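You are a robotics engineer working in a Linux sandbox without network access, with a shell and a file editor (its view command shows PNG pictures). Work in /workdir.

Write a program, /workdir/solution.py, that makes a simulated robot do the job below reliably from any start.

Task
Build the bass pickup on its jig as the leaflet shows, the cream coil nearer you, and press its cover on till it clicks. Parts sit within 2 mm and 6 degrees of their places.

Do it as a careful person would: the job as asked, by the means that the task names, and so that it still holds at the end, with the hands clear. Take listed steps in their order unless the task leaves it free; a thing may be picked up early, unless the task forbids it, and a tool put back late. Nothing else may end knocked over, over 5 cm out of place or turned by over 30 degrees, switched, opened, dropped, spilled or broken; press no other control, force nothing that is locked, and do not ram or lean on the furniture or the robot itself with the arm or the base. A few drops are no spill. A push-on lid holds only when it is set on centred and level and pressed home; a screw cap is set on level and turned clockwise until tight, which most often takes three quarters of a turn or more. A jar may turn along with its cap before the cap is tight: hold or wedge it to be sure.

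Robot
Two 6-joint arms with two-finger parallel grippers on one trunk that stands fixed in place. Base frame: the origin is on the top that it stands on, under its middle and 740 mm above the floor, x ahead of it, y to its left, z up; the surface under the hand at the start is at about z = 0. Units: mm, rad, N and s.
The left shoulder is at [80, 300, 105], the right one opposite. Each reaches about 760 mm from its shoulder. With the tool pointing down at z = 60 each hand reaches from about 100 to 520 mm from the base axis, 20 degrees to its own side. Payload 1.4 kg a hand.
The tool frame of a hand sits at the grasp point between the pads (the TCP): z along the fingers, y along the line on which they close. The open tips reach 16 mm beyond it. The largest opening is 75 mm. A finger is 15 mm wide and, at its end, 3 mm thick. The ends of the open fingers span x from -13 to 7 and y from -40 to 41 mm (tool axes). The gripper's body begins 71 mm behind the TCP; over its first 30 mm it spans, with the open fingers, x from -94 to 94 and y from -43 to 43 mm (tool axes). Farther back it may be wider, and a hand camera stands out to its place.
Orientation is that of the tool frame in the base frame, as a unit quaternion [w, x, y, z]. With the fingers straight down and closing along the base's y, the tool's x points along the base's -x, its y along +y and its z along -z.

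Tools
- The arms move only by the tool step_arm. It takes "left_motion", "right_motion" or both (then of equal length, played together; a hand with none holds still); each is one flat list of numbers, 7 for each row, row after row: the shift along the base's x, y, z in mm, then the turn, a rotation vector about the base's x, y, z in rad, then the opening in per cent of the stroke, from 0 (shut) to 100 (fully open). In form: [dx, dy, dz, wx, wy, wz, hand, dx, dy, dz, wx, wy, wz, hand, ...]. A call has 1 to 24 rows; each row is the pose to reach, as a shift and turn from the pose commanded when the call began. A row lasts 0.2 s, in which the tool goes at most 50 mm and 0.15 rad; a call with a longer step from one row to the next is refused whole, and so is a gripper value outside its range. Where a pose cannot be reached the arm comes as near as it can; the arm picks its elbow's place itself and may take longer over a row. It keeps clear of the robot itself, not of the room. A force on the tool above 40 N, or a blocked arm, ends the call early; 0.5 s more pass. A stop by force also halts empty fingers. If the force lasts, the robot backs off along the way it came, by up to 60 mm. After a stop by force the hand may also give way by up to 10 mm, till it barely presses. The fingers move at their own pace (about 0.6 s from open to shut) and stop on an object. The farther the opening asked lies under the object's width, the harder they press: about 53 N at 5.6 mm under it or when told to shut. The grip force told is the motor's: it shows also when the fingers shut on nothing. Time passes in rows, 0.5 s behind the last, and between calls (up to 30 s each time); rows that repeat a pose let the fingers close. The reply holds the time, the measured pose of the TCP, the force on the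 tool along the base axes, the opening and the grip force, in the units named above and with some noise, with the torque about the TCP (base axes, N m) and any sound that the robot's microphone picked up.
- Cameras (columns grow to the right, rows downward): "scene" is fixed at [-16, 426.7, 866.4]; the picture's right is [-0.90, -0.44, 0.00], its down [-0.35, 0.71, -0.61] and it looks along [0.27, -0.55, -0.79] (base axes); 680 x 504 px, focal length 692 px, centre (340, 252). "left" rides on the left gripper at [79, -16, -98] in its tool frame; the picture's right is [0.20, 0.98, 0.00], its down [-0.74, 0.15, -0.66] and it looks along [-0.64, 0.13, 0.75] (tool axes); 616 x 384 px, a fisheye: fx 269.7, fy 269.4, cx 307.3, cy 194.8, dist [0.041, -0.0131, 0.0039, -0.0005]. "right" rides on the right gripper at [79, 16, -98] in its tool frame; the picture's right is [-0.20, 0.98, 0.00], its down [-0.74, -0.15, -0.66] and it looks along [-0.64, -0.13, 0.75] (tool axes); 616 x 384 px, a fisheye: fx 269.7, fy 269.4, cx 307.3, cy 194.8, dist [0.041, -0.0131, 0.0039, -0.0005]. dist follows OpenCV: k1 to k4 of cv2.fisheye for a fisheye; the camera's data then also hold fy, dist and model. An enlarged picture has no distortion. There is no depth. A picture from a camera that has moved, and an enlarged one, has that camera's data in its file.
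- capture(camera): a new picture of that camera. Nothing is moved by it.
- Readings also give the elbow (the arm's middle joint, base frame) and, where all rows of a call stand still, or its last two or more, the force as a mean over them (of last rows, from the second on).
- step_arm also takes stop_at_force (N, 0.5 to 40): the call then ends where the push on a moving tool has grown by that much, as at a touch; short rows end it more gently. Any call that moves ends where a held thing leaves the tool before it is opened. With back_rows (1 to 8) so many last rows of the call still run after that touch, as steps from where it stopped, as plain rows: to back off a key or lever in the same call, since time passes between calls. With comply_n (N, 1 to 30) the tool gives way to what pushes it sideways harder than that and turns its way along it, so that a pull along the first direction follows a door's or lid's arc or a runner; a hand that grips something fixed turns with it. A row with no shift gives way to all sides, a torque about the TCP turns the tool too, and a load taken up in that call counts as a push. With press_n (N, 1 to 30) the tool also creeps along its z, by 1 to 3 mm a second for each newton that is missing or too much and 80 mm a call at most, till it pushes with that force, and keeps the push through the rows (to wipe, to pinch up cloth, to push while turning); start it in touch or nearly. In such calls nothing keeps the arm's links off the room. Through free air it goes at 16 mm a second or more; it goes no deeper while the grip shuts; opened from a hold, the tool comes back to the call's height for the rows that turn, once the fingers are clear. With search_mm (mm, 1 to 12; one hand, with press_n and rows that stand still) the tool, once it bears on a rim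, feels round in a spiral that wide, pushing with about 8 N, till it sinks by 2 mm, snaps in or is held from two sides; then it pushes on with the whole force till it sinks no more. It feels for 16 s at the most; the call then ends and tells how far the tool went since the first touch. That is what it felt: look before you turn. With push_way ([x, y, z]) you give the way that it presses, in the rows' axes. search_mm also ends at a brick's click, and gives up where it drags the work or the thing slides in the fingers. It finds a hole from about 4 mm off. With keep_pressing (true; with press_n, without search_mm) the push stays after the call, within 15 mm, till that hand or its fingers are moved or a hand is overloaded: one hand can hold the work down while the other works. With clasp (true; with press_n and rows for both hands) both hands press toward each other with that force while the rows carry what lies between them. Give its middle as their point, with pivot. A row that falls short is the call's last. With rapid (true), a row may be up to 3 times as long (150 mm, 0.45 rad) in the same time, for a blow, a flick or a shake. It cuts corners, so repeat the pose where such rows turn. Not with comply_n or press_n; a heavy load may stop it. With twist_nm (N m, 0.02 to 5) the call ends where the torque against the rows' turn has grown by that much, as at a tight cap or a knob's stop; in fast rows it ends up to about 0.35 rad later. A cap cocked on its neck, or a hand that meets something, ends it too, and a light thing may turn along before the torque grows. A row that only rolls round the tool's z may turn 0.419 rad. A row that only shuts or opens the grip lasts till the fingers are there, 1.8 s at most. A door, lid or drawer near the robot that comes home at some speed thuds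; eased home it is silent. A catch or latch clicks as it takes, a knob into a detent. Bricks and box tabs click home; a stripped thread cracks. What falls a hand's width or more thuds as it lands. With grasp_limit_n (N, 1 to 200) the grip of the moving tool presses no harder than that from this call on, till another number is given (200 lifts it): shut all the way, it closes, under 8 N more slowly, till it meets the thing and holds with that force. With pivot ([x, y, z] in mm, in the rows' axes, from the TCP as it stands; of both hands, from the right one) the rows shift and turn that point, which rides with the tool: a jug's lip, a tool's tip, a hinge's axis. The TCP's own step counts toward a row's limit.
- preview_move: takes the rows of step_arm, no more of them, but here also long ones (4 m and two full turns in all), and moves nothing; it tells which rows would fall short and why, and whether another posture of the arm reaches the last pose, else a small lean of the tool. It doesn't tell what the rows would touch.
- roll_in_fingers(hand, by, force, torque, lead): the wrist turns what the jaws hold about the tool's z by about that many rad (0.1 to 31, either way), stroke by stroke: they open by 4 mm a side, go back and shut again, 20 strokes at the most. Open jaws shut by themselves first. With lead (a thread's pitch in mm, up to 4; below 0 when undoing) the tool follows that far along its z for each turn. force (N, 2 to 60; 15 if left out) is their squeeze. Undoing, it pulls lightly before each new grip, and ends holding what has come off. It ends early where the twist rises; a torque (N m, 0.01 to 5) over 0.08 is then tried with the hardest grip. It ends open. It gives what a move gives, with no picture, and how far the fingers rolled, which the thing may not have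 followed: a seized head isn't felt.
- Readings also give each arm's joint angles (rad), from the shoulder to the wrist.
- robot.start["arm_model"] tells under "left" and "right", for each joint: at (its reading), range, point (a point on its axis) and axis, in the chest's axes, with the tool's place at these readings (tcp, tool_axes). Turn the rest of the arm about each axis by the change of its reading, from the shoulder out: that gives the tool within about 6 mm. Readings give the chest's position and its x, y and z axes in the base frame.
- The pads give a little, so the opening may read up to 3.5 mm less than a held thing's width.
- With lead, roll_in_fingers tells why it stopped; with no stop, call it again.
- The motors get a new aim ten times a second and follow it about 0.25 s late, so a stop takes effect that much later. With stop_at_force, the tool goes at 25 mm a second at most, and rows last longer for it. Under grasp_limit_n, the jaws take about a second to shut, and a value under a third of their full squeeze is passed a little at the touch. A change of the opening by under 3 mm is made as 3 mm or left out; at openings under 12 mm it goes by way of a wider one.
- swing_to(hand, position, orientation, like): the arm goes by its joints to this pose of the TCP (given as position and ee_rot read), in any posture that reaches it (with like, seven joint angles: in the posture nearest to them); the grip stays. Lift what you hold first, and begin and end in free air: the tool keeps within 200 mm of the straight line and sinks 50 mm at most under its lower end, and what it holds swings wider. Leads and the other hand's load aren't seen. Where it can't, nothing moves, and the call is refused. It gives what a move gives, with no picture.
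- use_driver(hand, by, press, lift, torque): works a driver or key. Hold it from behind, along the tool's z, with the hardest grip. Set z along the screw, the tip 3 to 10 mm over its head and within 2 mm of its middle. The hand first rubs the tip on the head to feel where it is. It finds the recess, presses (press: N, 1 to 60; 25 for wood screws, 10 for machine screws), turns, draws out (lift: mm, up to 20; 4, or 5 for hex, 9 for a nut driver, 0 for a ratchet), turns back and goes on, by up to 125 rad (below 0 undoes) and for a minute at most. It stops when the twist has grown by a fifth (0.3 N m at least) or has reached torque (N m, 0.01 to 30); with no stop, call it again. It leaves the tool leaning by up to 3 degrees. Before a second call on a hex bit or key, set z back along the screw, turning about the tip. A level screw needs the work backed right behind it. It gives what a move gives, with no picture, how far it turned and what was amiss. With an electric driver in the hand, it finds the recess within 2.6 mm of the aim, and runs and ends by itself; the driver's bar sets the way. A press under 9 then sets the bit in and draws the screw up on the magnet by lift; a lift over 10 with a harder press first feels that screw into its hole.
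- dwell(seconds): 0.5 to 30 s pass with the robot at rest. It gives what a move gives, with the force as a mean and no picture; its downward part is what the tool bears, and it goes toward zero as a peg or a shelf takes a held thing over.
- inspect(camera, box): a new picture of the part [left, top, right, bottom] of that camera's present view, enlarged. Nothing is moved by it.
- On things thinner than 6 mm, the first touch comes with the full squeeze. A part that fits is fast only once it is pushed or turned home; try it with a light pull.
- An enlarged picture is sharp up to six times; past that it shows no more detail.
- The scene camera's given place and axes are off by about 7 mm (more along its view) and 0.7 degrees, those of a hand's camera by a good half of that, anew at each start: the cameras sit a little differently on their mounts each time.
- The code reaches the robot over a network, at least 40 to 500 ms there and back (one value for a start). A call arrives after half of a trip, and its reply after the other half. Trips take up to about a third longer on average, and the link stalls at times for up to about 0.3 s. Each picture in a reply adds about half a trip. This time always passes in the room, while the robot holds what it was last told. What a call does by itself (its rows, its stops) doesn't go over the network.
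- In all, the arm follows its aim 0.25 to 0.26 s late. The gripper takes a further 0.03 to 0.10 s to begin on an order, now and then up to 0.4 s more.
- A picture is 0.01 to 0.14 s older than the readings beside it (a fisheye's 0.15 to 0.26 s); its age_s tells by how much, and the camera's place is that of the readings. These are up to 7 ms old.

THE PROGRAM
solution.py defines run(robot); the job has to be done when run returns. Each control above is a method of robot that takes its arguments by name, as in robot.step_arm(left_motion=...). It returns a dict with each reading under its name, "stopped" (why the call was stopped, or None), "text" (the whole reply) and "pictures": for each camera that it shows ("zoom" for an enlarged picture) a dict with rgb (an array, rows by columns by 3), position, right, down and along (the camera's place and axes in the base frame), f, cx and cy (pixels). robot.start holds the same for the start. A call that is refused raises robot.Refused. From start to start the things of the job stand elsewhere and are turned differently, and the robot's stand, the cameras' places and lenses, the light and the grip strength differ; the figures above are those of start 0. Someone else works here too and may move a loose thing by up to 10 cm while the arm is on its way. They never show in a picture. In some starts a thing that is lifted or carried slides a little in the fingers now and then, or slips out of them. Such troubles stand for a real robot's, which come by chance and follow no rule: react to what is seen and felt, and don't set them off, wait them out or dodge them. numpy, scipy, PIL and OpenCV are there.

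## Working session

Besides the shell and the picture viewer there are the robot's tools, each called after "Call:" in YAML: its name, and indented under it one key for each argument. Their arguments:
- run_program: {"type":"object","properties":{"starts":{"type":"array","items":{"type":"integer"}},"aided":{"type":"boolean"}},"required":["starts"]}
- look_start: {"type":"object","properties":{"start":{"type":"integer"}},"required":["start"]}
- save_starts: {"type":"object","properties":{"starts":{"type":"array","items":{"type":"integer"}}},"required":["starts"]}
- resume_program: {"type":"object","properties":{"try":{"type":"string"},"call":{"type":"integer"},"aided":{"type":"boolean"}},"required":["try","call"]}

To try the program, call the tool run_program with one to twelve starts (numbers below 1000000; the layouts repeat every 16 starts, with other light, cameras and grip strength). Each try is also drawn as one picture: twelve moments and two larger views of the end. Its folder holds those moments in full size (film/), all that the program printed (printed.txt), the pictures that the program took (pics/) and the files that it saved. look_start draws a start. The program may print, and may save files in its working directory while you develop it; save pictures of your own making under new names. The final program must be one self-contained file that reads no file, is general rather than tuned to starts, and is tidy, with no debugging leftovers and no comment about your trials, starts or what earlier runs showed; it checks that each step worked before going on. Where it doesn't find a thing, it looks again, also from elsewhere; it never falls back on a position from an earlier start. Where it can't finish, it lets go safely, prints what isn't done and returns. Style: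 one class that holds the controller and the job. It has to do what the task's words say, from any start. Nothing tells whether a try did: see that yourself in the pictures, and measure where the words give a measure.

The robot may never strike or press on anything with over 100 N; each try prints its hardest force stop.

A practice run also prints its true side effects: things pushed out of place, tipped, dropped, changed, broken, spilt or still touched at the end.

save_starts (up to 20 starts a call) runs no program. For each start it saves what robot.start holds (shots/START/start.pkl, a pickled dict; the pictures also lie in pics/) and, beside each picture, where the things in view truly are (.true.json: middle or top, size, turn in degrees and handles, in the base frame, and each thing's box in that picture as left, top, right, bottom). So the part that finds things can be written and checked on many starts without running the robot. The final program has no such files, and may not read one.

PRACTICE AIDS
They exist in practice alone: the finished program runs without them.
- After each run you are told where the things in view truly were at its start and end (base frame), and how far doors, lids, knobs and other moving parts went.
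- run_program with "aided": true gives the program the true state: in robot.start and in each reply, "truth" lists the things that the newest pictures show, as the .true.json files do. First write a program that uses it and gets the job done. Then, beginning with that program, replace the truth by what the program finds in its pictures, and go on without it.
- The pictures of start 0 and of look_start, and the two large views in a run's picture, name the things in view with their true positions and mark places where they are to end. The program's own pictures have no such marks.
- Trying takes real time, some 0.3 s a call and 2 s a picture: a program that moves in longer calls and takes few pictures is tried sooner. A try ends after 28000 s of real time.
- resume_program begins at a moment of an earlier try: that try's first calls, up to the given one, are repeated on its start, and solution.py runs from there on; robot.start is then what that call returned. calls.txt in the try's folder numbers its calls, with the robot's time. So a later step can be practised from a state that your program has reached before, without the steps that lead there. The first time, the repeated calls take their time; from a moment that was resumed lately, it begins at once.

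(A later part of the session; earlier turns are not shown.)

```bash
cd /workdir; cat dev/src/c_vision.py dev/src/e_see.py
```

```text
# ------------------------------------------------------------------------------ vision

def make_view(picture):
    """A picture made ready for measuring; its camera is where the robot reads it."""
    camera = frame(squared([picture["right"], picture["down"], picture["along"]]), picture["position"])
    return Record(rgb=cv2.GaussianBlur(picture["rgb"].astype(np.float32), (0, 0), 0.6), f=picture["f"],
                  centre=np.array([picture["cx"], picture["cy"]]) - 0.5, camera=camera,
                  mask=np.zeros(picture["rgb"].shape[:2], np.uint8))


def project(view, points):
    """Pixels of points that are given in the camera's frame."""
    return view.f * points[..., :2] / np.maximum(points[..., 2:], 1) + view.centre


def pixels(view, points):
    return project(view, apply(inv(view.camera), points))


def on_plane(view, pixel, z):
    ray = np.r_[(pixel - view.centre) / view.f, 1] @ view.camera[:3, :3].T
    return view.camera[:3, 3] + ray * (z - view.camera[2, 3]) / min(ray[2], -0.05)


def masked(view, bodies, margin=3):
    """The view's mask with the outlines of these convex bodies added."""
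    mask = view.mask.copy()
    for body in bodies:
        hull = cv2.convexHull(np.rint(np.clip(pixels(view, body), -3000, 3000)).astype(np.int32))
        cv2.fillConvexPoly(mask, hull, 1)
        cv2.polylines(mask, [hull], True, 1, 2 * margin)
    return mask


def in_sight(mask, u):
    size = np.array(mask.shape[::-1])
    cell = np.clip(np.rint(u), 0, size - 1).astype(int)
    return ((u > 3) & (u < size - 4)).all(-1) & (mask[cell[..., 1], cell[..., 0]] == 0)


def visible_edges(view, pose, edges, mask):
    """The model's points that the camera sees: rows, camera coordinates, pixels, image normals."""
    seen = inv(view.camera) @ pose
    X = apply(seen, edges[:, :3])
    u = project(view, X)
    along = project(view, X + 0.05 * edges[:, 3:6] @ seen[:3, :3].T) - u
    along /= norm(along, axis=1, keepdims=True) + 1e-12
    eye = inv(seen)[:3, 3] - edges[:, :3]
    facing = (eye * edges[:, 6:9]).sum(1) / norm(eye, axis=1)
    ok = in_sight(mask, u) & ((edges[:, 9] == TOP) | (facing > 0.15))
    return edges[ok], X[ok], u[ok], np.c_[along[:, 1], -along[:, 0]][ok]


def nearest_edges(view, u, normals, reach):
    """How far along its normal each pixel lies from the likeliest edge, and a weight for it."""
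    steps = np.arange(-np.ceil(2.5 * reach + 2), np.ceil(2.5 * reach + 2) + 0.01, 0.5)
    along = np.c_[-normals[:, 1], normals[:, 0]]
    profile = 0
    for side in (-1.5, 0, 1.5):
        xy = (u[:, None] + side * along[:, None] + steps[None, :, None] * normals[:, None]).astype(np.float32)
        profile = profile + cv2.remap(view.rgb, xy[..., 0], xy[..., 1], cv2.INTER_CUBIC,
                                      borderMode=cv2.BORDER_REPLICATE) / 3
    slope = norm(profile[:, 2:] - profile[:, :-2], axis=2)
    contrast = slope[:, 1:-1] * 8 / np.sqrt(np.maximum(profile[:, 2:-2].mean(2), 0) + 6)
    peak = (slope[:, 1:-1] >= slope[:, :-2]) & (slope[:, 1:-1] > slope[:, 2:]) & (contrast > 2)
    steps = steps[2:-2]
    score = peak * np.sqrt(np.minimum(contrast, 25)) * np.exp(-0.5 * (steps / (1.3 * reach)) ** 2)
    best, rows = score.argmax(1), np.arange(len(u))
    a, b, c = (slope[rows, best + k] for k in range(3))
    gap = steps[best] + 0.25 * np.clip((a - c) / np.minimum(a - 2 * b + c, -1e-6), -1, 1)
    return gap, peak[rows, best] * contrast[rows, best] / (contrast[rows, best] + 4)


def fit_edges(view, pose, edges, sigma, mask=None, reach=4, mean=None):
    """Moves a model onto the picture's edges, held near `mean` by the deviations `sigma`.

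    The result tells the pose, the share of the visible model that lies on edges, the number of
    visible points, and the information that the picture gave about the pose.
    """
    mask = view.mask if mask is None else mask
    mean = pose if mean is None else mean
    prior = np.diag(1 / sigma ** 2)
    for scale in [s for s in (12, 9, 6, 4, 3, 2, 1.5, 1, 1, 0.8) if s <= reach]:
        model, X, u, normals = visible_edges(view, pose, edges, mask)
        if len(u) < 8:
            return Record(pose=pose, share=0.0, count=0, information=prior * 0)
        gap, weight = nearest_edges(view, u, normals, scale)
        pull = np.c_[normals, -(normals * X[:, :2]).sum(1) / X[:, 2]] * view.f / X[:, 2:]
        pull = pull @ view.camera[:3, :3].T @ pose[:3, :3]
        J = np.c_[pull, np.cross(model[:, :3], pull)]
        home, step = offset(pose, mean), np.zeros(6)
        for _ in range(4):
            w = weight / (1 + ((gap - J @ step) / (0.6 * scale)) ** 2) ** 2 / scale ** 2
            information = (J.T * w) @ J
            step = np.linalg.solve(information + prior, (J.T * w) @ gap + prior @ home)
        pose = nudge(pose, step)
    share = np.average((weight > 0) & (np.abs(gap - J @ step) < 1), weights=1 - 0.75 * model[:, 9])
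    return Record(pose=pose, share=share, count=len(u), information=information)


def directions(rgb, blur):
    """Edge directions as complex numbers of twice the normal's angle; strong edges reach 1."""
    tone = np.sqrt(rgb + 6) * 16
    detail = cv2.GaussianBlur(tone, (0, 0), 0.7) - 0.9 * cv2.GaussianBlur(tone, (0, 0), 2.5)
    slope = (cv2.Sobel(detail, -1, 1, 0) + 1j * cv2.Sobel(detail, -1, 0, 1)) / 8
    field = (slope ** 2).sum(2)
    field /= np.abs(field) + 4
    return cv2.GaussianBlur(field.real.copy(), (0, 0), blur) + 1j * cv2.GaussianBlur(field.imag.copy(), (0, 0), blur)


def slide_onto(view, pose, edges, mask, radius, scales=(1,)):
    """The pose, moved across the line of sight by up to `radius` pixels, that best meets edges."""
    field = directions(view.rgb, 1.5) * (mask == 0)
    grid = np.arange(-radius, radius + 1, 2)
    moves = np.array(list(product(grid, grid)))
    eye, options = view.camera[:3, 3], []
    for scale in scales:
        near = frame(pose[:3, :3], eye + (pose[:3, 3] - eye) / scale)
        _, _, u, normals = visible_edges(view, near, edges, mask)
        if len(u) < 8:
            continue
        cells = np.clip(np.rint(u).astype(int) + moves[:, None], 0, np.array(mask.shape[::-1]) - 1)
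        score = (field[cells[..., 1], cells[..., 0]] @ (normals[:, 0] - 1j * normals[:, 1]) ** 2).real / len(u)
        depth = apply(inv(view.camera), near[:3, 3])[2]
        options.append((score.max(), shift(*view.camera[:3, :2] @ moves[score.argmax()] * depth / view.f) @ near))
    return max(options, key=lambda option: option[0])[1] if options else pose


def fit_around(view, pose, edges, sigma, reach):
    """Fits a model where it is expected and, if that leaves doubt, a little way around."""
    fit = fit_edges(view, pose, edges, sigma, reach=reach)
    if fit.share < 0.8:
        other = fit_edges(view, slide_onto(view, pose, edges, view.mask, 30), edges, sigma, reach=3)
        fit = other if other.share > fit.share + 0.05 else fit
    return fit


def plan_view(view, z, size=480):
    """The view as a map of the level z at 1 mm a pixel: its corner, its tones, where it is valid."""
    ahead = on_plane(view, view.centre - [0, 0.2 * view.f], z)
    corner = np.r_[ahead[:2] - size / 2, z]
    grid = np.stack(np.meshgrid(np.arange(size), np.arange(size), [0]), -1)[:, :, 0] + corner
    u = pixels(view, grid).astype(np.float32)
    density = view.f / norm(ahead - view.camera[:3, 3])
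    rgb = cv2.GaussianBlur(view.rgb, (0, 0), 0.4 * density) if density > 1.6 else view.rgb
    plan = cv2.remap(rgb, u[..., 0], u[..., 1], cv2.INTER_LINEAR, borderMode=cv2.BORDER_REPLICATE)
    return corner, plan, in_sight(view.mask, u)


def match_outline(view, edges, z, count, scales, likely=lambda rgb: 1):
    """The best level poses, with their scores, of a part whose top edges lie near the level z.

    `likely` tells from the colours where its middle can be.
    """
    top = edges[edges[:, 9] == TOP]
    corner, plan, valid = plan_view(view, z)
    spectrum = fft.fft2(directions(plan, 1.6) * valid)
    best, choice = np.zeros(valid.shape), np.zeros(valid.shape, int)
    trials = list(product(range(0, 180, 5), scales))
    for k, (yaw, scale) in enumerate(trials):
        spin = np.exp(1j * np.radians(yaw))
        points = (top[:, 0] + 1j * top[:, 1]) * spin * scale
        stencil = np.zeros(valid.shape, np.complex64)
        np.add.at(stencil, (np.rint(points.imag).astype(int), np.rint(points.real).astype(int)),
                  ((top[:, 6] + 1j * top[:, 7]) * spin) ** 2 / len(top))
        score = fft.ifft2(spectrum * fft.fft2(stencil).conj()).real
        choice[score > best] = k
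        best = np.maximum(best, score)
    best *= likely(plan)
    found, eye = [], view.camera[:3, 3]
    for _ in range(count):
        row, column = np.unravel_index(best.argmax(), best.shape)
        yaw, scale = trials[choice[row, column]]
        middle = eye + (corner + [column, row, 0] - eye) / scale
        found.append((best[row, column], shift(*middle) @ turn(yaw) @ shift(z=-np.median(top[:, 2]))))
        cv2.circle(best, (int(column), int(row)), 14, 0, -1)
    return found


def weight_of(information, floor):
    """A matrix that whitens a pose's misfit, which is never trusted beyond the deviations `floor`."""
    variance = np.linalg.inv(information + np.eye(6) * 1e-3) + np.diag(floor ** 2)
    return np.linalg.cholesky(np.linalg.inv(variance)).T


def colour_at(view, points):
    """The middle colour of the points that are in sight."""
    u = pixels(view, points)
    cells = np.rint(u[in_sight(view.mask, u)]).astype(int)
    return np.median(view.rgb[cells[:, 1], cells[:, 0]], axis=0) + 1 if len(cells) else np.full(3, np.nan)


def overhead(views, grid, feature):
    """A feature of the colours at a grid of points, from the views that look down on them most steeply."""
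    total, weight = np.zeros(grid.shape[:2]), np.full(grid.shape[:2], 1e-3)
    for view in views:
        X = apply(inv(view.camera), grid)
        u = project(view, X).astype(np.float32)
        seen = cv2.GaussianBlur(cv2.erode(in_sight(view.mask, u).astype(np.float32), np.ones((9, 9))), (0, 0), 2)
        w = seen * ((view.camera[2, 3] - grid[..., 2]) / norm(X, axis=2)) ** 5
        total += w * cv2.remap(feature(view.rgb), u[..., 0], u[..., 1], cv2.INTER_LINEAR)
        weight += w
    return (total / weight).astype(np.float32), np.minimum(10 * weight, 1)


def stands_out(image, yaw, half):
    """How much brighter than all its sides a pole's end, or a stripe of this half length, is at each pixel."""
    x, y = np.meshgrid(np.arange(-22, 23), np.arange(-22, 23))
    along, across = x * np.cos(yaw) + y * np.sin(yaw), y * np.cos(yaw) - x * np.sin(yaw)
    beyond = np.abs(along) - half
    gap = np.hypot(np.maximum(beyond, 0), across)

    def mean(region):
        return cv2.filter2D(image, -1, (region / region.sum()).astype(np.float32))

    ends = beyond > np.abs(across)
    sides = (ends & (along > 0), ends & (along < 0), ~ends & (across >= 0), ~ends & (across <= 0))
    around = np.array([mean(side & (gap > 6.5) & (gap < 9.5)) for side in sides])
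    inside = np.minimum(mean((gap < 3.2) & (along >= 0)), mean((gap < 3.2) & (along <= 0)))
    return inside - (around.max(0) + around.mean(0)) / 2
    # ---------------------------------------------------------------------- seeing

    def look(self, box=WIDE):
        view = make_view(self.robot.inspect(camera="right", box=box)["pictures"]["zoom"])
        view.q, view.gap = self.q, self.gap
        self.set_camera(view)
        self.seen(view)  #D
        return view

    def set_camera(self, view):
        """Gives a view its camera's pose, and masks the hand out of it."""
        hand = self.pose_at(view.q + self.errors)
        view.camera, view.mask = hand @ self.mount, np.zeros_like(view.mask)
        view.mask = masked(view, [apply(hand, body) for body in hand_bodies(view.gap)])

    def open_edges(self, view, part):
        """The edges of a part that no other thing hides in a view."""
        eye = view.camera[:3, 3]
        edges = pole_edges(apply(inv(part.pose), eye)) if part.kind == "pole" else KINDS[part.kind].edges
        for thing in self.things:
            if thing is not part and norm(thing.pose[:2, 3] - part.pose[:2, 3]) < 220 and thing.kind != "bench":
                edges = edges[~hidden_by(thing, eye, apply(part.pose, edges[:, :3]))]
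        return edges

    def fit(self, view, part, sigma, reach=4, moved=np.eye(4)):
        fit = fit_edges(view, part.pose @ moved, self.open_edges(view, part), sigma, reach=reach)
        self.fitted(view, part, fit)  #D
        return fit

    def locate(self, part, views, sigma, reach, least=0.5):
        """Refines a part's pose from the views that show `least` of it; tells how well each agrees."""
        fits = []
        for view in views:
            if in_sight(view.mask, pixels(view, apply(part.pose, KINDS[part.kind].edges[:, :3]))).mean() > least:
                fits.append(self.fit(view, part, sigma, reach))
        information, pull = np.diag(0.1 / sigma ** 2), np.zeros(6)
        for fit in fits:
            trust = (fit.share / max(other.share + 1e-6 for other in fits)) ** 4
            W = trust * weight_of(4 * fit.information, spread(0.3, 0.3, 0.2, 0.2))
            information, pull = information + W.T @ W, pull + W.T @ W @ offset(part.pose, fit.pose)
        part.pose = nudge(part.pose, np.linalg.solve(information, pull))
        return [fit.share for fit in fits if fit.count > 20]

    def survey(self, aside=0):
        """Takes pictures of the whole bench, from places that lie `aside` degrees off the usual ones."""
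        self.rise()
        self.set_opening(0)
        self.views = []
        for radius, bearing, yaw, tilt, z in SURVEY:
            place = self.shoulder @ turn(bearing - aside) @ shift(radius - aside, 0, z)
            self.travel(place @ turn(0, -tilt) @ turn(yaw) @ DOWN)
            self.views.append(self.look())

    def find_jig(self):
        edges, options = KINDS["jig"].edges, []
        for view in self.views:
            for score, pose in match_outline(view, edges, JIG, 1, (0.95, 1.02)):
                fit = fit_edges(view, pose, edges, spread(10, 10, 4, 5), reach=9)
                if fit.share > 0.8 and fit.count > 90:
                    options.append((score * fit.share * fit.count, fit.pose))
        if not options:
            raise self.Setback("the jig was not found")
        pose = max(options, key=lambda option: option[0])[1]
        self.jig = new_thing("jig", shift(*pose[:2, 3]) @ turn(heading(pose) % 180 - 180))

    def see_fingers(self):
        """Where the camera sees the fingers: their pose in its frame and a weight, for each opening."""
        mount, sights = self.mount, []
        for width in (75, 15, 0):
            self.set_opening(width)
            view = self.look(FINGERS)
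            view.camera, view.mask = mount, np.zeros_like(view.mask)
            edges = finger_edges(self.gap if width else -2.22)
            pose = np.eye(4)
            if not sights:
                pose = slide_onto(view, pose, edges, view.mask, 60, np.arange(0.88, 1.13, 0.02))
            fit = fit_edges(view, pose, edges, spread(4, 4, 0.4, 0.4), reach=3 if sights else 6)
            self.note("fingers", fit.share)  #D
            mount = inv(fit.pose) @ mount
            sights.append((inv(mount), weight_of(4 * fit.information, spread(0.03, 0.03, 0.05, 0.05))))
        return sights

    def calibrate(self):
        """Finds the joints' errors, the camera's place on the hand and the jig's pose together."""
        views, edges = list(self.views), KINDS["jig"].edges
        jig, mount = self.jig.pose, self.mount
        for out, z, yaw, pitch, roll in ((25, 80, -45, 0, 0), (25, 65, 0, 0, 0), (10, 65, 45, -15, 0),
                                         (15, 65, 90, 0, 0), (15, 65, 130, 0, -10), (-45, 62, 20, 0, 0)):
            pose = shift(*jig[:2, 3], z) @ turn(yaw) @ shift(out) @ turn(0, pitch, roll) @ DOWN
            if self.within_reach(pose):
                self.travel(pose)
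                views.append(self.look())
        fingers = self.see_fingers()

        def model(x):
            return np.r_[0, x[:5]], nudge(mount, x[5:11]), nudge(jig, [*x[11:13], 0, 0, 0, x[13]])

        def misfit(x):
            errors, camera, pose = model(x)
            return np.concatenate([W @ offset(self.pose_at(q + errors) @ camera @ seen, pose) for q, seen, W in sights]
                                  + [W @ offset(camera @ seen, np.eye(4)) for seen, W in fingers]
                                  + [x[:5] / np.radians([0.4, 1, 1.3, 1.3, 3]), x[5:8] / 5, x[8:11] / 0.006])

        x = np.zeros(14)
        for rough in (True, False):
            sights = []
            for view in views:
                pose = self.jig.pose
                if len(visible_edges(view, pose, edges, view.mask)[0]) > 100:
                    pose = slide_onto(view, pose, edges, view.mask, 44, (0.95, 1, 1.05)) if rough else pose
                    fit = fit_edges(view, pose, edges, spread(10, 10, 4, 5), reach=9 if rough else 3)
                    if fit.share > 0.8:
                        sights.append((view.q, inv(view.camera) @ fit.pose,
                                       weight_of(fit.information, spread(0.6, 0.4, 0.15, 0.15))))
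            if len(sights) < 4:
                raise self.Setback("the jig showed in too few pictures to calibrate the arm")
            x = least_squares(misfit, x, x_scale="jac", loss="soft_l1").x
            self.errors, self.mount, self.jig.pose = model(x)
            for view in views:
                self.set_camera(view)
        self.note("cal", len(sights), np.degrees(x[:5]), x[5:8], self.jig.pose[:2, 3], np.std(misfit(x)))  #D
        self.wood = np.nanmedian([colour_at(view, apply(self.jig.pose, KINDS["jig"].face)) for view in views], axis=0)
        self.jig.built = True
        self.things.append(self.jig)
        self.take_in(self.reading)

    def sight_build(self, view):
        """The move that takes the jig and the parts built on it to where a view shows them."""
        hand = shift(*(view.camera @ inv(self.mount))[:3, 3])
        group = [thing for thing in self.things if thing.built and thing.kind != "pole"]
        edges = np.vstack([carried(inv(hand) @ thing.pose, self.open_edges(view, thing)) for thing in group])
        fit = fit_around(view, hand, edges, spread(2, 0.8, 0.3, 0.4), 6)
        self.fitted(view, None, fit, edges)  #D
        if fit.share < 0.45:
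            raise self.Setback("the jig does not show where it was")
        return fit.pose @ inv(hand)

    def sight_held(self, view):
        """Measures anew how the held part lies in the fingers, allowing that it has slid or tipped."""
        part, kind = self.held, KINDS[self.held.kind]
        steady = np.r_[0.4, 0.15, 0.2, np.radians([0.6, 0.3, 0.3])]
        options = [(0, self.fit(view, part, steady, 3))]
        if options[0][1].share < 0.92:
            options += [(0.025 * abs(x), self.fit(view, part, steady * [3, 1, 1, 1, 1, 1], 3, shift(x)))
                        for x in (-3.2, -1.6, 1.6, 3.2)]
        if max(fit.share for _, fit in options) < 0.83:
            slides = product(np.arange(-4, min(kind.top - kind.grip, 13), 2), (0, -6, 6))
            moves = [shift(z=kind.grip - z) @ turn(0, pitch) @ shift(z=-kind.grip) for z, pitch in slides]
            options += [(0.2, self.fit(view, part, steady * [3, 1, 6, 1, 6, 1], 4, move)) for move in moves]
        fit = max(options, key=lambda option: option[1].share - option[0])[1]
        self.note("held", fit.share, offset(part.pose, fit.pose) * [1, 1, 1, 57, 57, 57], [max([f.share for h, f in options if a <= h <= b], default=0) for a, b in ((0, 0), (.01, .1), (.11, 1))])  #D
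        if fit.share < 0.4:
            raise self.Setback(f"the {part.kind} does not show in the fingers")
        part.pose, part.grasp = fit.pose, inv(self.hand) @ fit.pose
```

```bash
cd /workdir; cat dev/src/d_arm.py
```

```text
# ---------------------------------------------------------------------------- the robot

DOWN = np.diag([-1.0, 1, -1, 1])
TIP = shift(z=16)
JOINTS = [0, 1, 3, 4, 5, 6]
WIDE, CLOSE, FINGERS = [130, 0, 486, 300], [170, 45, 446, 300], [180, 80, 436, 330]
TILTS = (0, 10, 18, 25, 32, 39, 45, -10, -20, -28)
CRUISE = 56
GIVE = 0.055
ON_ITS_SIDE = 4.55

# A fading shake of the joints that frees them from their friction and play.
SHAKE = np.outer([1, -0.8, 0.6, -0.45, 0.3, -0.2, 0.1, 0], [6, -6, 6, -10, 10, 12]) / 1000

# Radius and bearing from the shoulder, yaw and outward tilt of the tool, and its height.
SURVEY = ((290, -20, -75, 10, 170), (410, 0, 0, 10, 135), (425, 22, -45, 12, 125), (440, 42, -75, 10, 135),
          (370, 40, -75, 10, 170), (370, 62, -75, 0, 120), (400, 60, 75, 10, 150), (210, 30, 0, 0, 150),
          (170, 50, 45, 0, 135), (170, 85, -75, 10, 150), (150, 120, -75, 10, 150), (210, -10, 0, 0, 150))


def lying_grasp(tilt, along=16):
    """A grasp of a lying pole with the fingers' end on the ground, `tilt` degrees off the pole's axis."""
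    return inv(shift(5.6 * np.cos(np.radians(tilt)) - 4.4, 0, along) @ turn(0, tilt) @ DOWN)


class PickupBuilder:
    """Moves the right arm, keeps a map of the bench and builds the pickup."""

    class Setback(Exception):
        """A step went wrong in a way that may allow another attempt."""

    def __init__(self, robot):
        self.robot = robot
        self.troubles = (self.Setback, robot.Refused, ValueError)
        self.reading = robot.start
        model = robot.start["arm_model"]["right"]
        chest = np.array(robot.start["chest position"])
        self.zero, self.limits = np.array(model["at"])[JOINTS], np.array(model["range"])[JOINTS]
        self.pivots = np.array(model["point"])[JOINTS] + chest
        self.axes = np.array([axis / norm(axis) for axis in np.array(model["axis"])[JOINTS]])
        self.rest = frame(squared(model["tool_axes"]), model["tcp"] + chest) @ TIP
        self.shoulder = shift(*self.pivots[0, :2])
        self.errors = np.zeros(6)
        self.opening = 75.0
        self.held = None
        self.jig = None
        self.views = []
        self.wood = None
        self.tried = []
        self.clicked = False
        self.borders = []
        self.body = [new_thing("trunk", np.eye(4)), new_thing("shoulder", self.shoulder)]
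        self.things = [new_thing("bench", shift(z=-50))] + self.body
        self.take_in(robot.start)
        self.mount = inv(self.hand) @ make_view(robot.start["pictures"]["right"]).camera

    # ------------------------------------------------------------------ kinematics

    def chain(self, q):
        """The hand's pose, and the points and directions of the joints' axes."""
        M, pivots, axes = np.eye(4), [], []
        for pivot, axis, angle in zip(self.pivots, self.axes, q - self.zero):
            pivots.append(apply(M, pivot))
            axes.append(M[:3, :3] @ axis)
            R = expm(axis * angle)
            M = M @ frame(R, pivot - R @ pivot)
        return M @ self.rest, np.array(pivots), np.array(axes)

    def pose_at(self, q):
        return self.chain(q)[0]

    def solve(self, pose, q=None):
        """The joints that bring the hand to a pose, or nearest to it."""
        if q is None:
            out = pose[:2, 3] - self.shoulder[:2, 3]
            bearing = np.arctan2(out[1], out[0])
            yaw = (np.arctan2(-pose[0, 1], pose[1, 1]) - bearing + np.pi) % (2 * np.pi) - np.pi
            q = self.zero + np.r_[bearing * self.axes[0, 2], 0, 0, 0, 0, yaw * self.axes[5, 2]]
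        for _ in range(25):
            M, pivots, axes = self.chain(q)
            miss = np.r_[pose[:3, 3] - M[:3, 3], 200 * logm(pose[:3, :3] @ M[:3, :3].T)]
            if np.abs(miss).max() < 0.002:
                break
            J = np.vstack([np.cross(axes, M[:3, 3] - pivots).T, 200 * axes.T])
            step = np.linalg.solve(J.T @ J + np.eye(6), J.T @ miss)
            q = q + step * min(1, 0.4 / np.abs(step).max())
        return q

    def within_reach(self, pose, margin=0.05):
        q = self.solve(pose)
        M, pivots, _ = self.chain(q)
        slack = norm(np.diff(pivots[1:4], axis=0), axis=1).sum() - norm(pivots[3] - pivots[1])
        room = np.ptp(self.limits, axis=1) / 2 - np.abs(q - self.errors - self.limits.mean(1))
        return norm(offset(M, pose)) < 0.01 and slack > 160 * margin and room.min() > margin and room[5] > 0.12

    def raised(self, hand, height):
        """A pose this much above another, drawn back toward the shoulder where the arm is too short."""
        inward = self.shoulder[:2, 3] - hand[:2, 3]
        poses = (shift(*slope * height * inward / norm(inward)) @ lifted(hand, height) for slope in (0, 0.3, 0.6, 1))
        return next((pose for pose in poses if self.within_reach(pose, 0.02)), None)

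    # ---------------------------------------------------------------------- motion

    def take_in(self, reply):
        """Works out from a reply where the joints and the hand are."""
        self.reading = reply
        w, *xyz = reply["right_ee_rot"]
        read = frame(Rotation.from_quat([*xyz, w]).as_matrix(), reply["right_position"]) @ TIP
        self.q = self.solve(read, np.array(reply["right_joint angles"])[JOINTS])
        self.hand = self.pose_at(self.q + self.errors)
        self.gap = reply["right_opening"]
        if self.held:
            self.held.pose = self.hand @ self.held.grasp

    def rows(self, start, poses):
        """Poses of the hand as the rows of a call that begins at `start`; their turn may go on past a half turn."""
        start, *poses = [pose @ inv(TIP) for pose in [start] + poses]
        rows, spin = [], np.zeros(3)
        for pose in poses:
            least = logm(pose[:3, :3] @ start[:3, :3].T)
            spin = min((least, least * (1 - 2 * np.pi / max(norm(least), 1))), key=lambda other: norm(other - spin))
            rows += [*pose[:3, 3] - start[:3, 3], *spin, self.opening / 0.75]
        return np.array(rows).tolist()

    def play(self, poses, **options):
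        """Runs through poses as the arm reads them; tells whether nothing stopped it."""
        poses = [self.pose_at(self.q)] + poses
        for k in range(0, len(poses) - 1, 24):
            self.take_in(self.robot.step_arm(right_motion=self.rows(poses[k], poses[k + 1:k + 25]), **options))
            self.clicked |= any(sound in self.reading["text"] for sound in ("snap", "click"))
            self.odd(options)  #D
            self.check_grip()
            if self.reading["stopped"] or "out of reach" in self.reading["text"]:
                return False
        return True

    def check_grip(self):
        part = self.held
        if part and (self.gap < span(part, part.grasp) - 4.2 or "left the tool" in self.reading["text"]):
            self.held = None
            self.forget(part)
            raise self.Setback(f"the {part.kind} slipped out of the fingers")

    def off_stops(self, q):
        """These readings with the wrist eased off its stops, from which the arm refuses to move on."""
        eased = np.r_[q[:3], np.clip(q, *(self.limits + [0.012, -0.012]).T)[3:]]
        if np.any(eased != q):
            M, pivots, axes = self.chain(eased)
            J = np.cross(axes[:3], M[:3, 3] - pivots[:3]).T
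            eased[:3] += np.linalg.solve(J.T @ J + 100 * np.eye(3), J.T @ (self.pose_at(q)[:3, 3] - M[:3, 3]))
        return eased

    def as_read(self, pose):
        return self.off_stops(self.solve(pose) - self.errors)

    def glide(self, pose, pace=25, shake=False, **options):
        """Moves the hand along a straight line, `pace` mm to a row."""
        q = self.as_read(pose)
        start = self.pose_at(self.off_stops(self.q))
        way = offset(start, self.pose_at(q))
        count = int(max(norm(way[:3]) / pace, norm(way[3:]) / 0.1)) + 1
        poses = [nudge(start, way * k / count) for k in range(1, count + 1)]
        if shake:
            poses += [self.pose_at(self.off_stops(q + row)) for row in SHAKE]
        return self.play(poses + poses[-1:], **options)

    def bear_down(self, force, moves=(np.eye(4),) * 8):
        """Pushes down while the hand runs through these moves in its own frame."""
        start = self.hand
        self.play([self.pose_at(self.as_read(start @ move)) for move in moves], press_n=force, push_way=[0, 0, -1])

    def touch_down(self, force=3):
        """Lets the hand sink till it bears on something; gives the level at which it just touches."""
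        for _ in range(5):
            before = self.hand[2, 3]
            self.bear_down(force)
            if abs(self.hand[2, 3] - before) < 0.3:
                break
        self.note("  touch", _, self.hand[2, 3], self.reading["right_wrist_force"])  #D
        return self.hand[2, 3] + GIVE * self.reading["right_wrist_force"][2]

    def swing(self, *stations):
        """Moves through joint readings, all joints together."""
        poses = []
        for a, b in zip((self.q,) + stations, stations):
            fine = [self.pose_at(q) for q in np.linspace(a, b, 13)]
            ways = [offset(A, B) for A, B in zip(fine, fine[1:])]
            count = int(12 * max(max(norm(way[:3]) / 38, norm(way[3:]) / 0.13) for way in ways)) + 1
            poses += [self.pose_at(self.off_stops(q)) for q in np.linspace(a, b, count + 1)[1:]]
        return self.play(poses + poses[-1:])

    def rise(self):
        """Lifts the hand, and what it holds, above everything on the bench."""
        missing = CRUISE - apply(self.hand, self.cloud())[:, 2].min()
        if missing > 4:
            heights = [h for h in np.linspace(missing, 0, 6)[:-1] if self.within_reach(lifted(self.hand, h), 0.015)]
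            height = max(heights, default=missing / 5)
            self.glide(lifted(self.hand, height), 14)
            rest = self.raised(self.hand, missing - height) if missing - height > 4 else None
            if rest is not None:
                self.glide(rest, 14)

    def sweep(self, stations):
        """Joint readings along a way from the present ones, and the hand's points at each."""
        path = np.vstack([np.linspace(a, b, 8)[1:] for a, b in zip((self.q,) + stations, stations)])
        cloud = self.cloud()[::3]
        return path, np.array([apply(self.pose_at(q + self.errors), cloud) for q in path])

    def tucked(self, q):
        """These readings with the hand drawn in to the shoulder, where it passes the trunk at any bearing."""
        return np.r_[q[0], self.solve(self.shoulder @ shift(135, 0, 90) @ DOWN)[1:5], q[5]]

    def ways(self, pose):
        """Ways for the joints to a pose: those that keep clearest of things, and one past the shoulder."""
        goal, groups, ways = self.as_read(pose), np.array([0, 1, 1, 1, 1, 2]), []
        higher = [self.raised(end, 70) for end in (self.hand, pose)]
        ends = [(self.q, goal, 0)]
        if all(end is not None for end in higher):
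            ends.append((*map(self.as_read, higher), 8))
        for (a, b, detour), first in product(ends, list(product((False, True), repeat=3))[:-1]):
            stations = (self.q, a, np.where(np.array(first)[groups], b, a), b, goal)
            stations = tuple(q for before, q in zip(stations, stations[1:]) if norm(q - before) > 0) or (goal,)
            points = self.sweep(stations)[1]
            lack = np.maximum(15 - np.minimum(self.clearance(points, self.held), self.headroom(points)).min(1), 0)
            ways.append((lack.max() + lack.mean() + detour + 4 * any(first), stations))
        ways = [stations for _, stations in sorted(ways, key=lambda way: way[0])]
        return ways[:2] + [(self.tucked(self.q), self.tucked(goal), goal)]

    def near_body(self, path):
        points = np.array([apply(self.pose_at(q + self.errors), hand_cloud(75)) for q in path])
        return min(distances(thing, points).min() for thing in self.body) < 35

    def permits(self, stations):
        """Whether the robot would go this way; it is asked where the hand comes near its body."""
        path = self.sweep(stations)[0]
        if not self.near_body(path):
            return True
        rows = self.rows(self.pose_at(self.q), [self.pose_at(q) for q in path[::-1][::len(path) // 24 + 1][::-1]])
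        verdict = self.robot.preview_move(right_motion=rows)["text"]
        self.note("preview", verdict[:170])  #D
        return "short" not in verdict

    def route(self, pose, onward=()):
        """A way to a pose that the robot permits, and from there on through further readings; or None."""
        return next((way for way in self.ways(pose) if self.permits(way + onward)), None)

    def travel(self, pose):
        """Goes to a pose in free air."""
        self.rise()
        for _ in range(2):
            way = self.route(pose)
            if way is None:
                self.swing(self.tucked(self.q))
            elif self.swing(*way) or norm(self.hand[:3, 3] - pose[:3, 3]) < 20:
                return
        raise self.Setback("the hand did not get where it was sent")

    def set_opening(self, width, **options):
        self.opening = float(np.clip(width, 0, 75))
        self.play([self.pose_at(self.off_stops(self.q))] * 2, **options)

    def park_left_arm(self):
        way = np.r_[np.subtract([280, 430, 150], self.reading["left_position"]), 0, 0, 0.5]
        rows = [np.r_[way * k / 6, 100] for k in range(1, 7)]
        self.take_in(self.robot.step_arm(left_motion=np.concatenate(rows).tolist()))

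    # --------------------------------------------------------------------- the map

    def cloud(self):
        """Points of the hand and of what it holds."""
        points = hand_cloud(self.gap)
        if self.held:
            x, y, z = KINDS[self.held.kind].blocks[0][3:6]
            points = np.vstack([np.repeat(apply(self.held.grasp, corners(x, y, 0, 2 * z)), 3, axis=0), points])
        return points

    def clearance(self, points, but=None):
        """How far each point lies from the nearest thing other than `but`."""
        return np.min([distances(thing, points) for thing in self.things if thing is not but], axis=0)

    def inland(self, points, ahead=0, beside=0):
        """How far points lie inside the bench's borders, with some room added beyond each."""
        rooms = [distance - points @ normal + (ahead if normal[0] > 0.7 else beside)
                 for normal, distance in self.borders]
        return np.min(rooms + [np.full(points.shape[:-1], 1000)], axis=0)

    def headroom(self, points):
        """How far points lie from what may stand beyond the borders: a leaning leaflet ahead, bottles at the side."""
        z = points[..., 2]
        return self.inland(points, 0.6 * z, 33 + 3 * np.maximum(z - 95, 0))

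    def parts(self, kind, built=False):
        return [thing for thing in self.things if thing.kind == kind and thing.built == built]

    def forget(self, part):
        self.things = [thing for thing in self.things if thing is not part]
```

```bash
cd /workdir; cat dev/src/f_find.py dev/src/g_job.py
```

```text
    # --------------------------------------------------------------------- finding

    def balanced(self, rgb):
        """Colours without the camera's cast, which the jig's maple tells."""
        return rgb * np.float32([1, 0.77, 0.53] / self.wood)

    def has_tint(self, kind, rgb):
        red, green, blue = np.moveaxis(rgb / self.wood + 1e-3, -1, 0)
        tint = np.stack([(red + green + blue) / 3, green / red, blue / green, red * blue / green ** 2], -1)
        return ((tint > KINDS[kind].tint[0]) & (tint < KINDS[kind].tint[1])).all(-1)

    def search(self, kind, views, scales):
        """The places where the views show a loose part of this kind, the likeliest first."""
        model, hits, found = KINDS[kind], [], []
        may_lean = kind == "plate" or len(scales) > 3
        tilts = ((0, 0), (0, 12), (0, -12), (10, 0), (-10, 0)) if may_lean else ((0, 0),)
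        sigma = spread(4, 6, 6 if may_lean else 2, 3)

        def likely(rgb):
            tinted = np.float32(self.has_tint(kind, cv2.GaussianBlur(rgb, (0, 0), 0.8)))
            return np.minimum(cv2.GaussianBlur(tinted, (0, 0), model.width / 4) / 0.4, 1)

        for view in views:
            peaks = [(score, pose) for score, pose in match_outline(view, model.edges, model.level, 20, scales, likely)
                     if score > 0.2 and self.has_tint(kind, colour_at(view, apply(pose, model.face)))
                     and self.inland(pose[:3, 3]) > -model.width / 2
                     and all(norm(pose[:2, 3] - other.pose[:2, 3]) > 15 for other in self.parts(kind, built=True))]
            for score, pose in peaks[:2 + 2 * model.count]:
                fits = [fit_edges(view, pose @ turn(0, *tilt), model.edges, sigma) for tilt in tilts]
                fit = max(fits, key=lambda fit: fit.share)
                hits.append((np.sqrt(score) * fit.share ** 3, fit.pose))
        for rating, pose in sorted(hits, key=lambda hit: -hit[0])[:12]:
            part = new_thing(kind, pose)
            if rating > 0.1 and all(norm(pose[:2, 3] - other.pose[:2, 3]) > 8 for other in found):
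                shares = self.locate(part, views, sigma / 2, 4)
                part.rating = rating * np.mean(shares + [0.6])
                middle = apply(part.pose, (0, 0, model.top / 2))
                if -3 < middle[2] < 60 and self.clearance(middle + [0, 0, 4]) > -1:
                    found.append(part)
        return sorted(found, key=lambda part: -part.rating)

    def grid(self, step):
        """Points of the bench's top within the arm's reach."""
        xs, ys = np.arange(-200, 520, step), np.arange(-190, 500, step)
        return apply(self.shoulder, np.stack(np.meshgrid(xs, ys, [0]), -1)[:, :, 0])

    def find_mat(self):
        grid = self.grid(2) + [0, 0, 8]
        green = overhead(self.views, grid, lambda rgb: np.float32(rgb[..., 1] > rgb[..., ::2].max(2) + 1))[0]
        x, y = np.meshgrid(np.arange(-210, 211, 2), np.arange(-210, 211, 2))
        options = []
        for yaw in range(0, 360, 2):
            along, across = apply(turn(-yaw), np.stack([x, y, 0 * x], -1)).transpose(2, 0, 1)[:2]
            inside = np.maximum(np.abs(along) - 190, np.abs(across) - 62)
            rack = (np.abs(along - 128) < 62) & (np.abs(across - 15) < 39)
            score = cv2.filter2D(green, -1, np.float32((inside < 12) * np.where((inside < 0) & ~rack, 1, -1)),
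                                 borderType=cv2.BORDER_CONSTANT)
            options.append((score.max(), yaw, grid.reshape(-1, 3)[score.argmax(), :2]))
        score, yaw, place = max(options, key=lambda option: option[0])
        self.note("mat", score, yaw, place)  #D
        if score > 3000:
            mat = new_thing("mat", shift(*place) @ turn(yaw))
            self.locate(mat, self.views, spread(3, 0.5, 0.1, 1), 6, 0.3)
            mat.pose = shift(*mat.pose[:2, 3]) @ turn(heading(mat.pose))
            self.things.append(mat)

    def find_poles(self, views, grid):
        """Grey discs and stripes on the bench or the mat, as poles with their ratings."""
        level = np.median([np.median(self.balanced(view.rgb).mean(2)[view.mask == 0]) for view in views])

        def steel(rgb):
            rgb = self.balanced(rgb)
            return np.sqrt(np.clip((1.5 * rgb.min(2) - 0.5 * rgb.max(2)) / level, 0, 2.2))

        floor = np.zeros(grid.shape[:2])
        for mat, z in product(self.parts("mat"), (8, 15)):
            floor[distances(mat, grid + [0, 0, z - 3]) < -2 * (z > 8)] = z
        yaws = range(0, 180, 15)
        standing, lying = (overhead(views, grid + (floor + z)[..., None] * [0, 0, 1], steel) for z in (24, 7))
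        ratings = np.array([stands_out(standing[0], 0, 0) * standing[1]]
                           + [stands_out(lying[0], np.radians(yaw), 7.5) * lying[1] for yaw in yaws])
        best, poles = ratings.max(0), []
        while best.max() > 0.1:
            row, column = np.unravel_index(best.argmax(), best.shape)
            choice, pose = ratings[:, row, column].argmax(), shift(*grid[row, column, :2], floor[row, column])
            if choice:
                pose = pose @ shift(z=4.75) @ turn(yaws[choice - 1], 90) @ shift(z=-12)
            poles.append(new_thing("pole", pose))
            poles[-1].rating = best.max()
            cv2.circle(best, (int(column), int(row)), 20 if choice else 11, 0, -1)
        return [pole for pole in poles if self.on_open_ground(pole_middle(pole.pose))]

    def on_open_ground(self, point):
        others = [thing for thing in self.things if thing.kind not in ("bench", "mat", "pole")]
        return all(distances(thing, point[:2].tolist() + [thing.pose[2, 3] + 1]) > 3 for thing in others)

    def find_borders(self, grid):
        """Finds the straight lines at which the bench's wood ends, ahead and on the right."""
        def saturation(rgb):
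            rgb = self.balanced(rgb)
            return 1 - rgb.min(2) / (rgb.max(2) + 1e-4)

        colour, seen = overhead(self.views, grid, saturation)
        wood = np.clip(colour / 0.25, 0, 1)
        for mat in self.parts("mat"):
            wood[distances(mat, grid + [0, 0, 1]) < 6] = 1
        wood[seen < 0.5] = np.nan
        self.borders = []
        for outward, axis, step in ((0, 1, 3), (-90, 0, -3)):
            drop = np.nan_to_num(np.roll(wood, step, axis) - np.roll(wood, -step, axis))[4:-4, 4:-4].ravel()
            normals = [turn(yaw)[:3, 0] for yaw in np.arange(outward - 12, outward + 12)]
            beyond = np.maximum((grid[4:-4, 4:-4].reshape(-1, 3) - self.jig.pose[:3, 3]) @ np.transpose(normals), 0)
            lengths = np.array([np.bincount(cells, drop, 900)[100:900] for cells in beyond.T.astype(int)])
            lengths = cv2.GaussianBlur(lengths, (7, 1), 0)
            if lengths.max() > 70:
                first = np.argmax(lengths.max(0) > 0.7 * lengths.max())
                k, distance = np.unravel_index(lengths[:, :first + 6].argmax(), (len(normals), first + 6))
                self.borders.append((normals[k], normals[k] @ self.jig.pose[:3, 3] + distance + 100))
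                self.note("border", normals[k], self.borders[-1][1], lengths.max())  #D

    def find_parts(self, thorough=False):
        """Makes the map of the loose things anew from the survey's views."""
        self.things = [thing for thing in self.things if thing.built or thing.kind in ("bench", "trunk", "shoulder")]
        grid = self.grid(1)
        self.find_mat()
        self.find_borders(grid)
        for kind in ("plate", "cover", "black coil", "cream coil", "magnet", "spacer"):
            wanted = KINDS[kind].count - len(self.parts(kind, built=True))
            if wanted:
                scales = (0.96, 1, 1.05, 1.1, 1.16) if thorough else (0.98, 1.04) if kind == "plate" else (1,)
                found = self.search(kind, self.views, scales)
                self.note("found", kind, *[np.r_[p.pose[:3, 3], p.rating] for p in found[:wanted + 1]])  #D
                self.things += found[:wanted]
        poles = [pole for pole in self.find_poles(self.views, grid)
                 if self.inland(pole_middle(pole.pose)) > (7 if lies(pole.pose) else -7)]
        self.note("poles", *["%d,%d,%d:%.2f" % (*pole_middle(p.pose), p.rating) for p in poles[:12]])  #D
        self.things += poles[:11 - len(self.parts("pole", built=True))]

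    def choose(self, kind):
        """The loose part of this kind to take next; the bench is searched again unless one is surely known."""
        for least, thorough in ((0.35, False), (0.25, True), (0, None)):
            parts = [part for part in self.parts(kind) if part.rating > least and part.misses < 3]
            if parts:
                return min(parts, key=lambda part: (part.misses, part.rating < 0.35, lies(part.pose), -part.rating))
            if thorough is not None:
                self.survey(12 * thorough)
                self.find_parts(thorough)
        raise self.Setback(f"no {kind} was found")

    def track_pole(self, view, pole, rough):
        """Fits a loose pole from many starts, as its chamfers and reflections offer false edges."""
        poses, fits = [pole.pose], []
        if rough and pole.pose[2, 3] < 25:
            middle = pole_middle(pole.pose)
            grid = np.stack(np.meshgrid(np.arange(-45, 46), np.arange(-45, 46), [0]), -1)[:, :, 0] + middle * [1, 1, 0]
            near = [other for other in self.find_poles([view], grid) if norm(pole_middle(other.pose) - middle) < 14]
            poses += [min(self.alike("pole", other.pose), key=lambda pose: norm(offset(pose, pole.pose)[3:]))
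                      for other in near[:1]]
        for pole.pose in poses:
            if lies(pole.pose):
                sigma = np.r_[0.3, 3, 3, np.radians([10, 0.1, 0.1])]
            else:
                sigma = spread(3, 0.3 if rough else 1.5, 0.1, 0.1)
            edges = self.open_edges(view, pole)
            for move in product(np.linspace(-3.2, 3.2, 5), np.linspace(-3.9, 3.9, 7)):
                start = shift(*view.camera[:3, :2] @ move) @ pole.pose
                fits.append((fit_edges(view, start, edges, sigma, reach=3, mean=pole.pose), 0.025 * norm(move)))
        pole.pose = poses[0]
        return max(fits, key=lambda fit: fit[0].share - fit[1])[0]

    def track_part(self, view, part, rough, felt=False):
        """Fits a loose part, which may have been moved; one picture hardly tells a lean, so level is preferred."""
        sigma = spread(4, 3, 3, 4) if rough else spread(1.5, 0.1, 3, 1.5) if felt else spread(2, 2, 1.5, 2)
        edges = self.open_edges(view, part)
        fit = fit_around(view, part.pose, edges, sigma, 9 if rough else 4)
        if fit.share < 0.85 and rough:
            self.forget(part)
            for other in self.search(part.kind, [view], (0.96, 1, 1.05))[:2]:
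                found = self.fit(view, other, sigma)
                if found.share > fit.share + 0.08:
                    fit, edges = found, self.open_edges(view, other)
            self.things.append(part)
        level = shift(*fit.pose[:3, 3]) @ turn(heading(fit.pose))
        level = fit_edges(view, level, edges, sigma * [1, 1, 1, 0.15, 0.15, 1])
        return level if lean(part.pose) < 4 and level.share > fit.share - 0.08 else fit

    def track(self, part, view, rough):
        """Corrects a loose part's pose from a new picture; tells whether it lay about where it was expected."""
        fit = (self.track_pole if part.kind == "pole" else self.track_part)(view, part, rough)
        self.fitted(view, part, fit)  #D
        self.note("track", fit.share, lean(fit.pose), fit.pose[2, 3])  #D
        if part.kind == "pole" and not rough and (fit.share < 0.6 or fit.count < 20):
            return True
        if fit.share < (0.6 if part.kind == "pole" else 0.7):
            self.forget(part)
            raise self.Setback(f"the {part.kind} is not where it was seen")
        moved, part.pose = offset(part.pose, fit.pose), fit.pose
        return norm(moved[:3]) < 8 and norm(moved[3:]) < (0.3 if part.kind == "pole" else 0.09)

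    # -------------------------------------------------------------------- planning

    def awkwardness(self, hand, gap, part):
        """A cost for a hand that is near other things."""
        cloud = hand_cloud(gap)
        points = apply(shift(z=1.5) @ hand, cloud)
        near = [thing for thing in self.things if thing is not part
                and (thing.kind in ("bench", "mat") or norm(thing.pose[:2, 3] - hand[:2, 3]) < 240)]
        room = np.array([distances(thing, points) for thing in near] + [self.headroom(points)])
        room = (room + 0.07 * cloud[:, 2]).min(1)
        return (np.exp((1 - np.maximum(room, -2)) / 1.5) + 10 * np.maximum(-room, 0)).sum() + crowding(hand, gap)

    def grasps(self, part):
        """The ways to take a part: its pose in the hand, and a cost."""
        kind = KINDS[part.kind]
        if part.kind != "pole":
            for tilt, (along, cost) in product(TILTS, kind.holds):
                dip = 5.6 * abs(np.sin(np.radians(tilt)))
                yield inv(shift(along, 0, kind.grip + dip) @ turn(0, -tilt) @ DOWN), cost
        elif lies(part.pose):
            for tilt in (48, 55, 62, 70):
                yield lying_grasp(tilt), 0
        else:
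            for tilt, roll in [*product(TILTS, [0]), *product((0, -15, -30), (-18, 18, -28, 28))]:
                yield inv(shift(z=kind.grip) @ turn(0, -tilt, roll) @ DOWN), abs(roll) / 2
            for tilt in (-20, -28, -32, -36, -43):  # with the fingers' front edge
                yield inv(shift(z=kind.grip) @ turn(0, -tilt) @ DOWN @ shift(-2.5)), 6

    def alike(self, kind, pose):
        """The poses in which a part looks the same."""
        if kind == "pole" and lies(pose):
            level = shift(*pole_middle(pose)) @ turn(np.degrees(np.arctan2(pose[1, 2], pose[0, 2])))
            return [level @ turn(yaw, 90) @ turn(spin) @ shift(z=-12) for yaw in (0, 180) for spin in (0, 180)]
        return [pose @ turn(yaw) for yaw in range(0, 360, 15 if kind == "pole" else 180)]

    def best_reachable(self, options, rise):
        """The cheapest of (cost, hand pose, ...) that the arm reaches, and from above."""
        for option in sorted(options, key=lambda option: option[0]):
            hand = option[1]
            if self.within_reach(hand) and self.within_reach(shift(z=rise) @ hand, 0.02):
                return option
        return None

    def hover(self, hand):
        """The pose in free air from which the hand goes down to this one, if the arm reaches both."""
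        if self.within_reach(hand, 0.035) and self.within_reach(shift(z=12) @ hand, 0.015):
            return self.raised(hand, max(CRUISE - hand[2, 3], 20))
        return None

    def plan_release(self, part, grasp, seat):
        """A cost, the hand's pose with the part seated, that pose of the part, and the height to let go at."""
        kind, options = KINDS[part.kind], []
        gap = max(kind.width + 6, 12.5)
        fingers = np.vstack([hand_cloud(gap), hand_cloud(kind.width - 1)])
        for pose in self.alike(part.kind, seat):
            hand = pose @ inv(grasp)
            if self.within_reach(hand):
                lifts = np.arange(0, kind.drop + 0.01, kind.drop / 12)
                points = apply(hand, fingers) + lifts[:, None, None] * [0, 0, 1]
                free = self.clearance(points, part).min(1) > -0.05
                lift = lifts[free.argmax()] if free.any() else kind.drop
                cost = self.awkwardness(shift(z=lift) @ hand, gap, part) + steepness(hand) + lift / 3
                options.append((cost, hand, pose, lift))
        return self.best_reachable(options, kind.lead + 12)

    def ranked_picks(self, part, seat, grasps=None):
        """Yields the ways to take a part, and to bring it to its seat if one is given, the cheapest first."""
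        picks, ready, releases = [], [], {}
        for grasp, cost in grasps or self.grasps(part):
            for pose, spare in product(self.alike(part.kind, part.pose), (16, 8, 5)):
                hand = pose @ inv(grasp)
                repeats = sum(same_place(hand, old) for old in self.tried)
                picks.append(Record(cost=cost + steepness(hand) + 4 * repeats + 16 / spare - 1,
                                    hand=hand, gap=min(span(part, grasp) + spare, 75), grasp=grasp))
        for pick in sorted(picks, key=lambda pick: pick.cost):
            while ready and ready[0].cost <= pick.cost:
                yield ready.pop(0)
            pick.over = self.hover(pick.hand) if lean(pick.hand) > 120 else None
            if pick.over is not None:
                if id(pick.grasp) not in releases:
                    releases[id(pick.grasp)] = (0,) if seat is None else self.plan_release(part, pick.grasp, seat)
                if releases[id(pick.grasp)]:
                    pick.lift = releases[id(pick.grasp)][-1]  #D
                    pick.cost += self.awkwardness(pick.hand, pick.gap, part) + releases[id(pick.grasp)][0]
                    ready = sorted(ready + [pick], key=lambda other: other.cost)
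        yield from ready

    def plan_pick(self, part, seat, grasps):
        """The best way to take a part that the robot permits; its check goes by the fingers' present opening."""
        refused = []
        for pick in self.ranked_picks(part, seat, grasps):
            if pick.cost > 250 or len(refused) > 40:
                break
            if any(same_place(pick.hand, old.hand, 2) and pick.gap >= old.gap for old in refused):
                continue
            last = self.as_read(shift(z=-2) @ pick.hand)
            if self.near_body([last]):
                self.set_opening(pick.gap)
            if self.route(pick.over, (last,)):
                self.note("plan", pick.cost, 180 - lean(pick.hand), heading(pick.hand @ DOWN), pick.gap, pick.lift, len(refused), crowding(pick.hand, pick.gap))  #D
                part.pose = pick.hand @ pick.grasp
                return pick
            refused.append(pick)
        raise self.Setback(f"no grasp of the {part.kind} is within reach")

    def free_spot(self, part, attitude, grasps):
        """A pose in this attitude on the open bench, at which these grasps of a part are easy."""
        places = self.grid(20).reshape(-1, 3)
        others = [thing for thing in self.things if thing is not part and thing.kind != "bench"]
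        room = np.min([distances(thing, places + [0, 0, 3]) for thing in others] + [self.inland(places) - 10]
                      + [distances(thing, places) - 70 for thing in self.body], axis=0)
        costs = np.maximum(60 - room, 0) / 5 + np.abs(norm(places - self.shoulder[:3, 3], axis=1) - 250) / 40
        options = []
        for k, yaw in product(np.argsort(costs)[:16], range(0, 360, 30)):
            pose = shift(*places[k]) @ turn(yaw) @ attitude
            hands = [(pose @ inv(grasp), min(span(part, grasp) + 16, 75)) for grasp in grasps]
            if all(self.hover(hand) is not None and not self.near_body([self.as_read(hand)]) for hand, _ in hands):
                options.append((costs[k] + sum(self.awkwardness(hand, gap, part) for hand, gap in hands), pose))
        if not options:
            raise self.Setback(f"there is no free place to set the {part.kind} down")
        return min(options, key=lambda option: option[0])[1]
```

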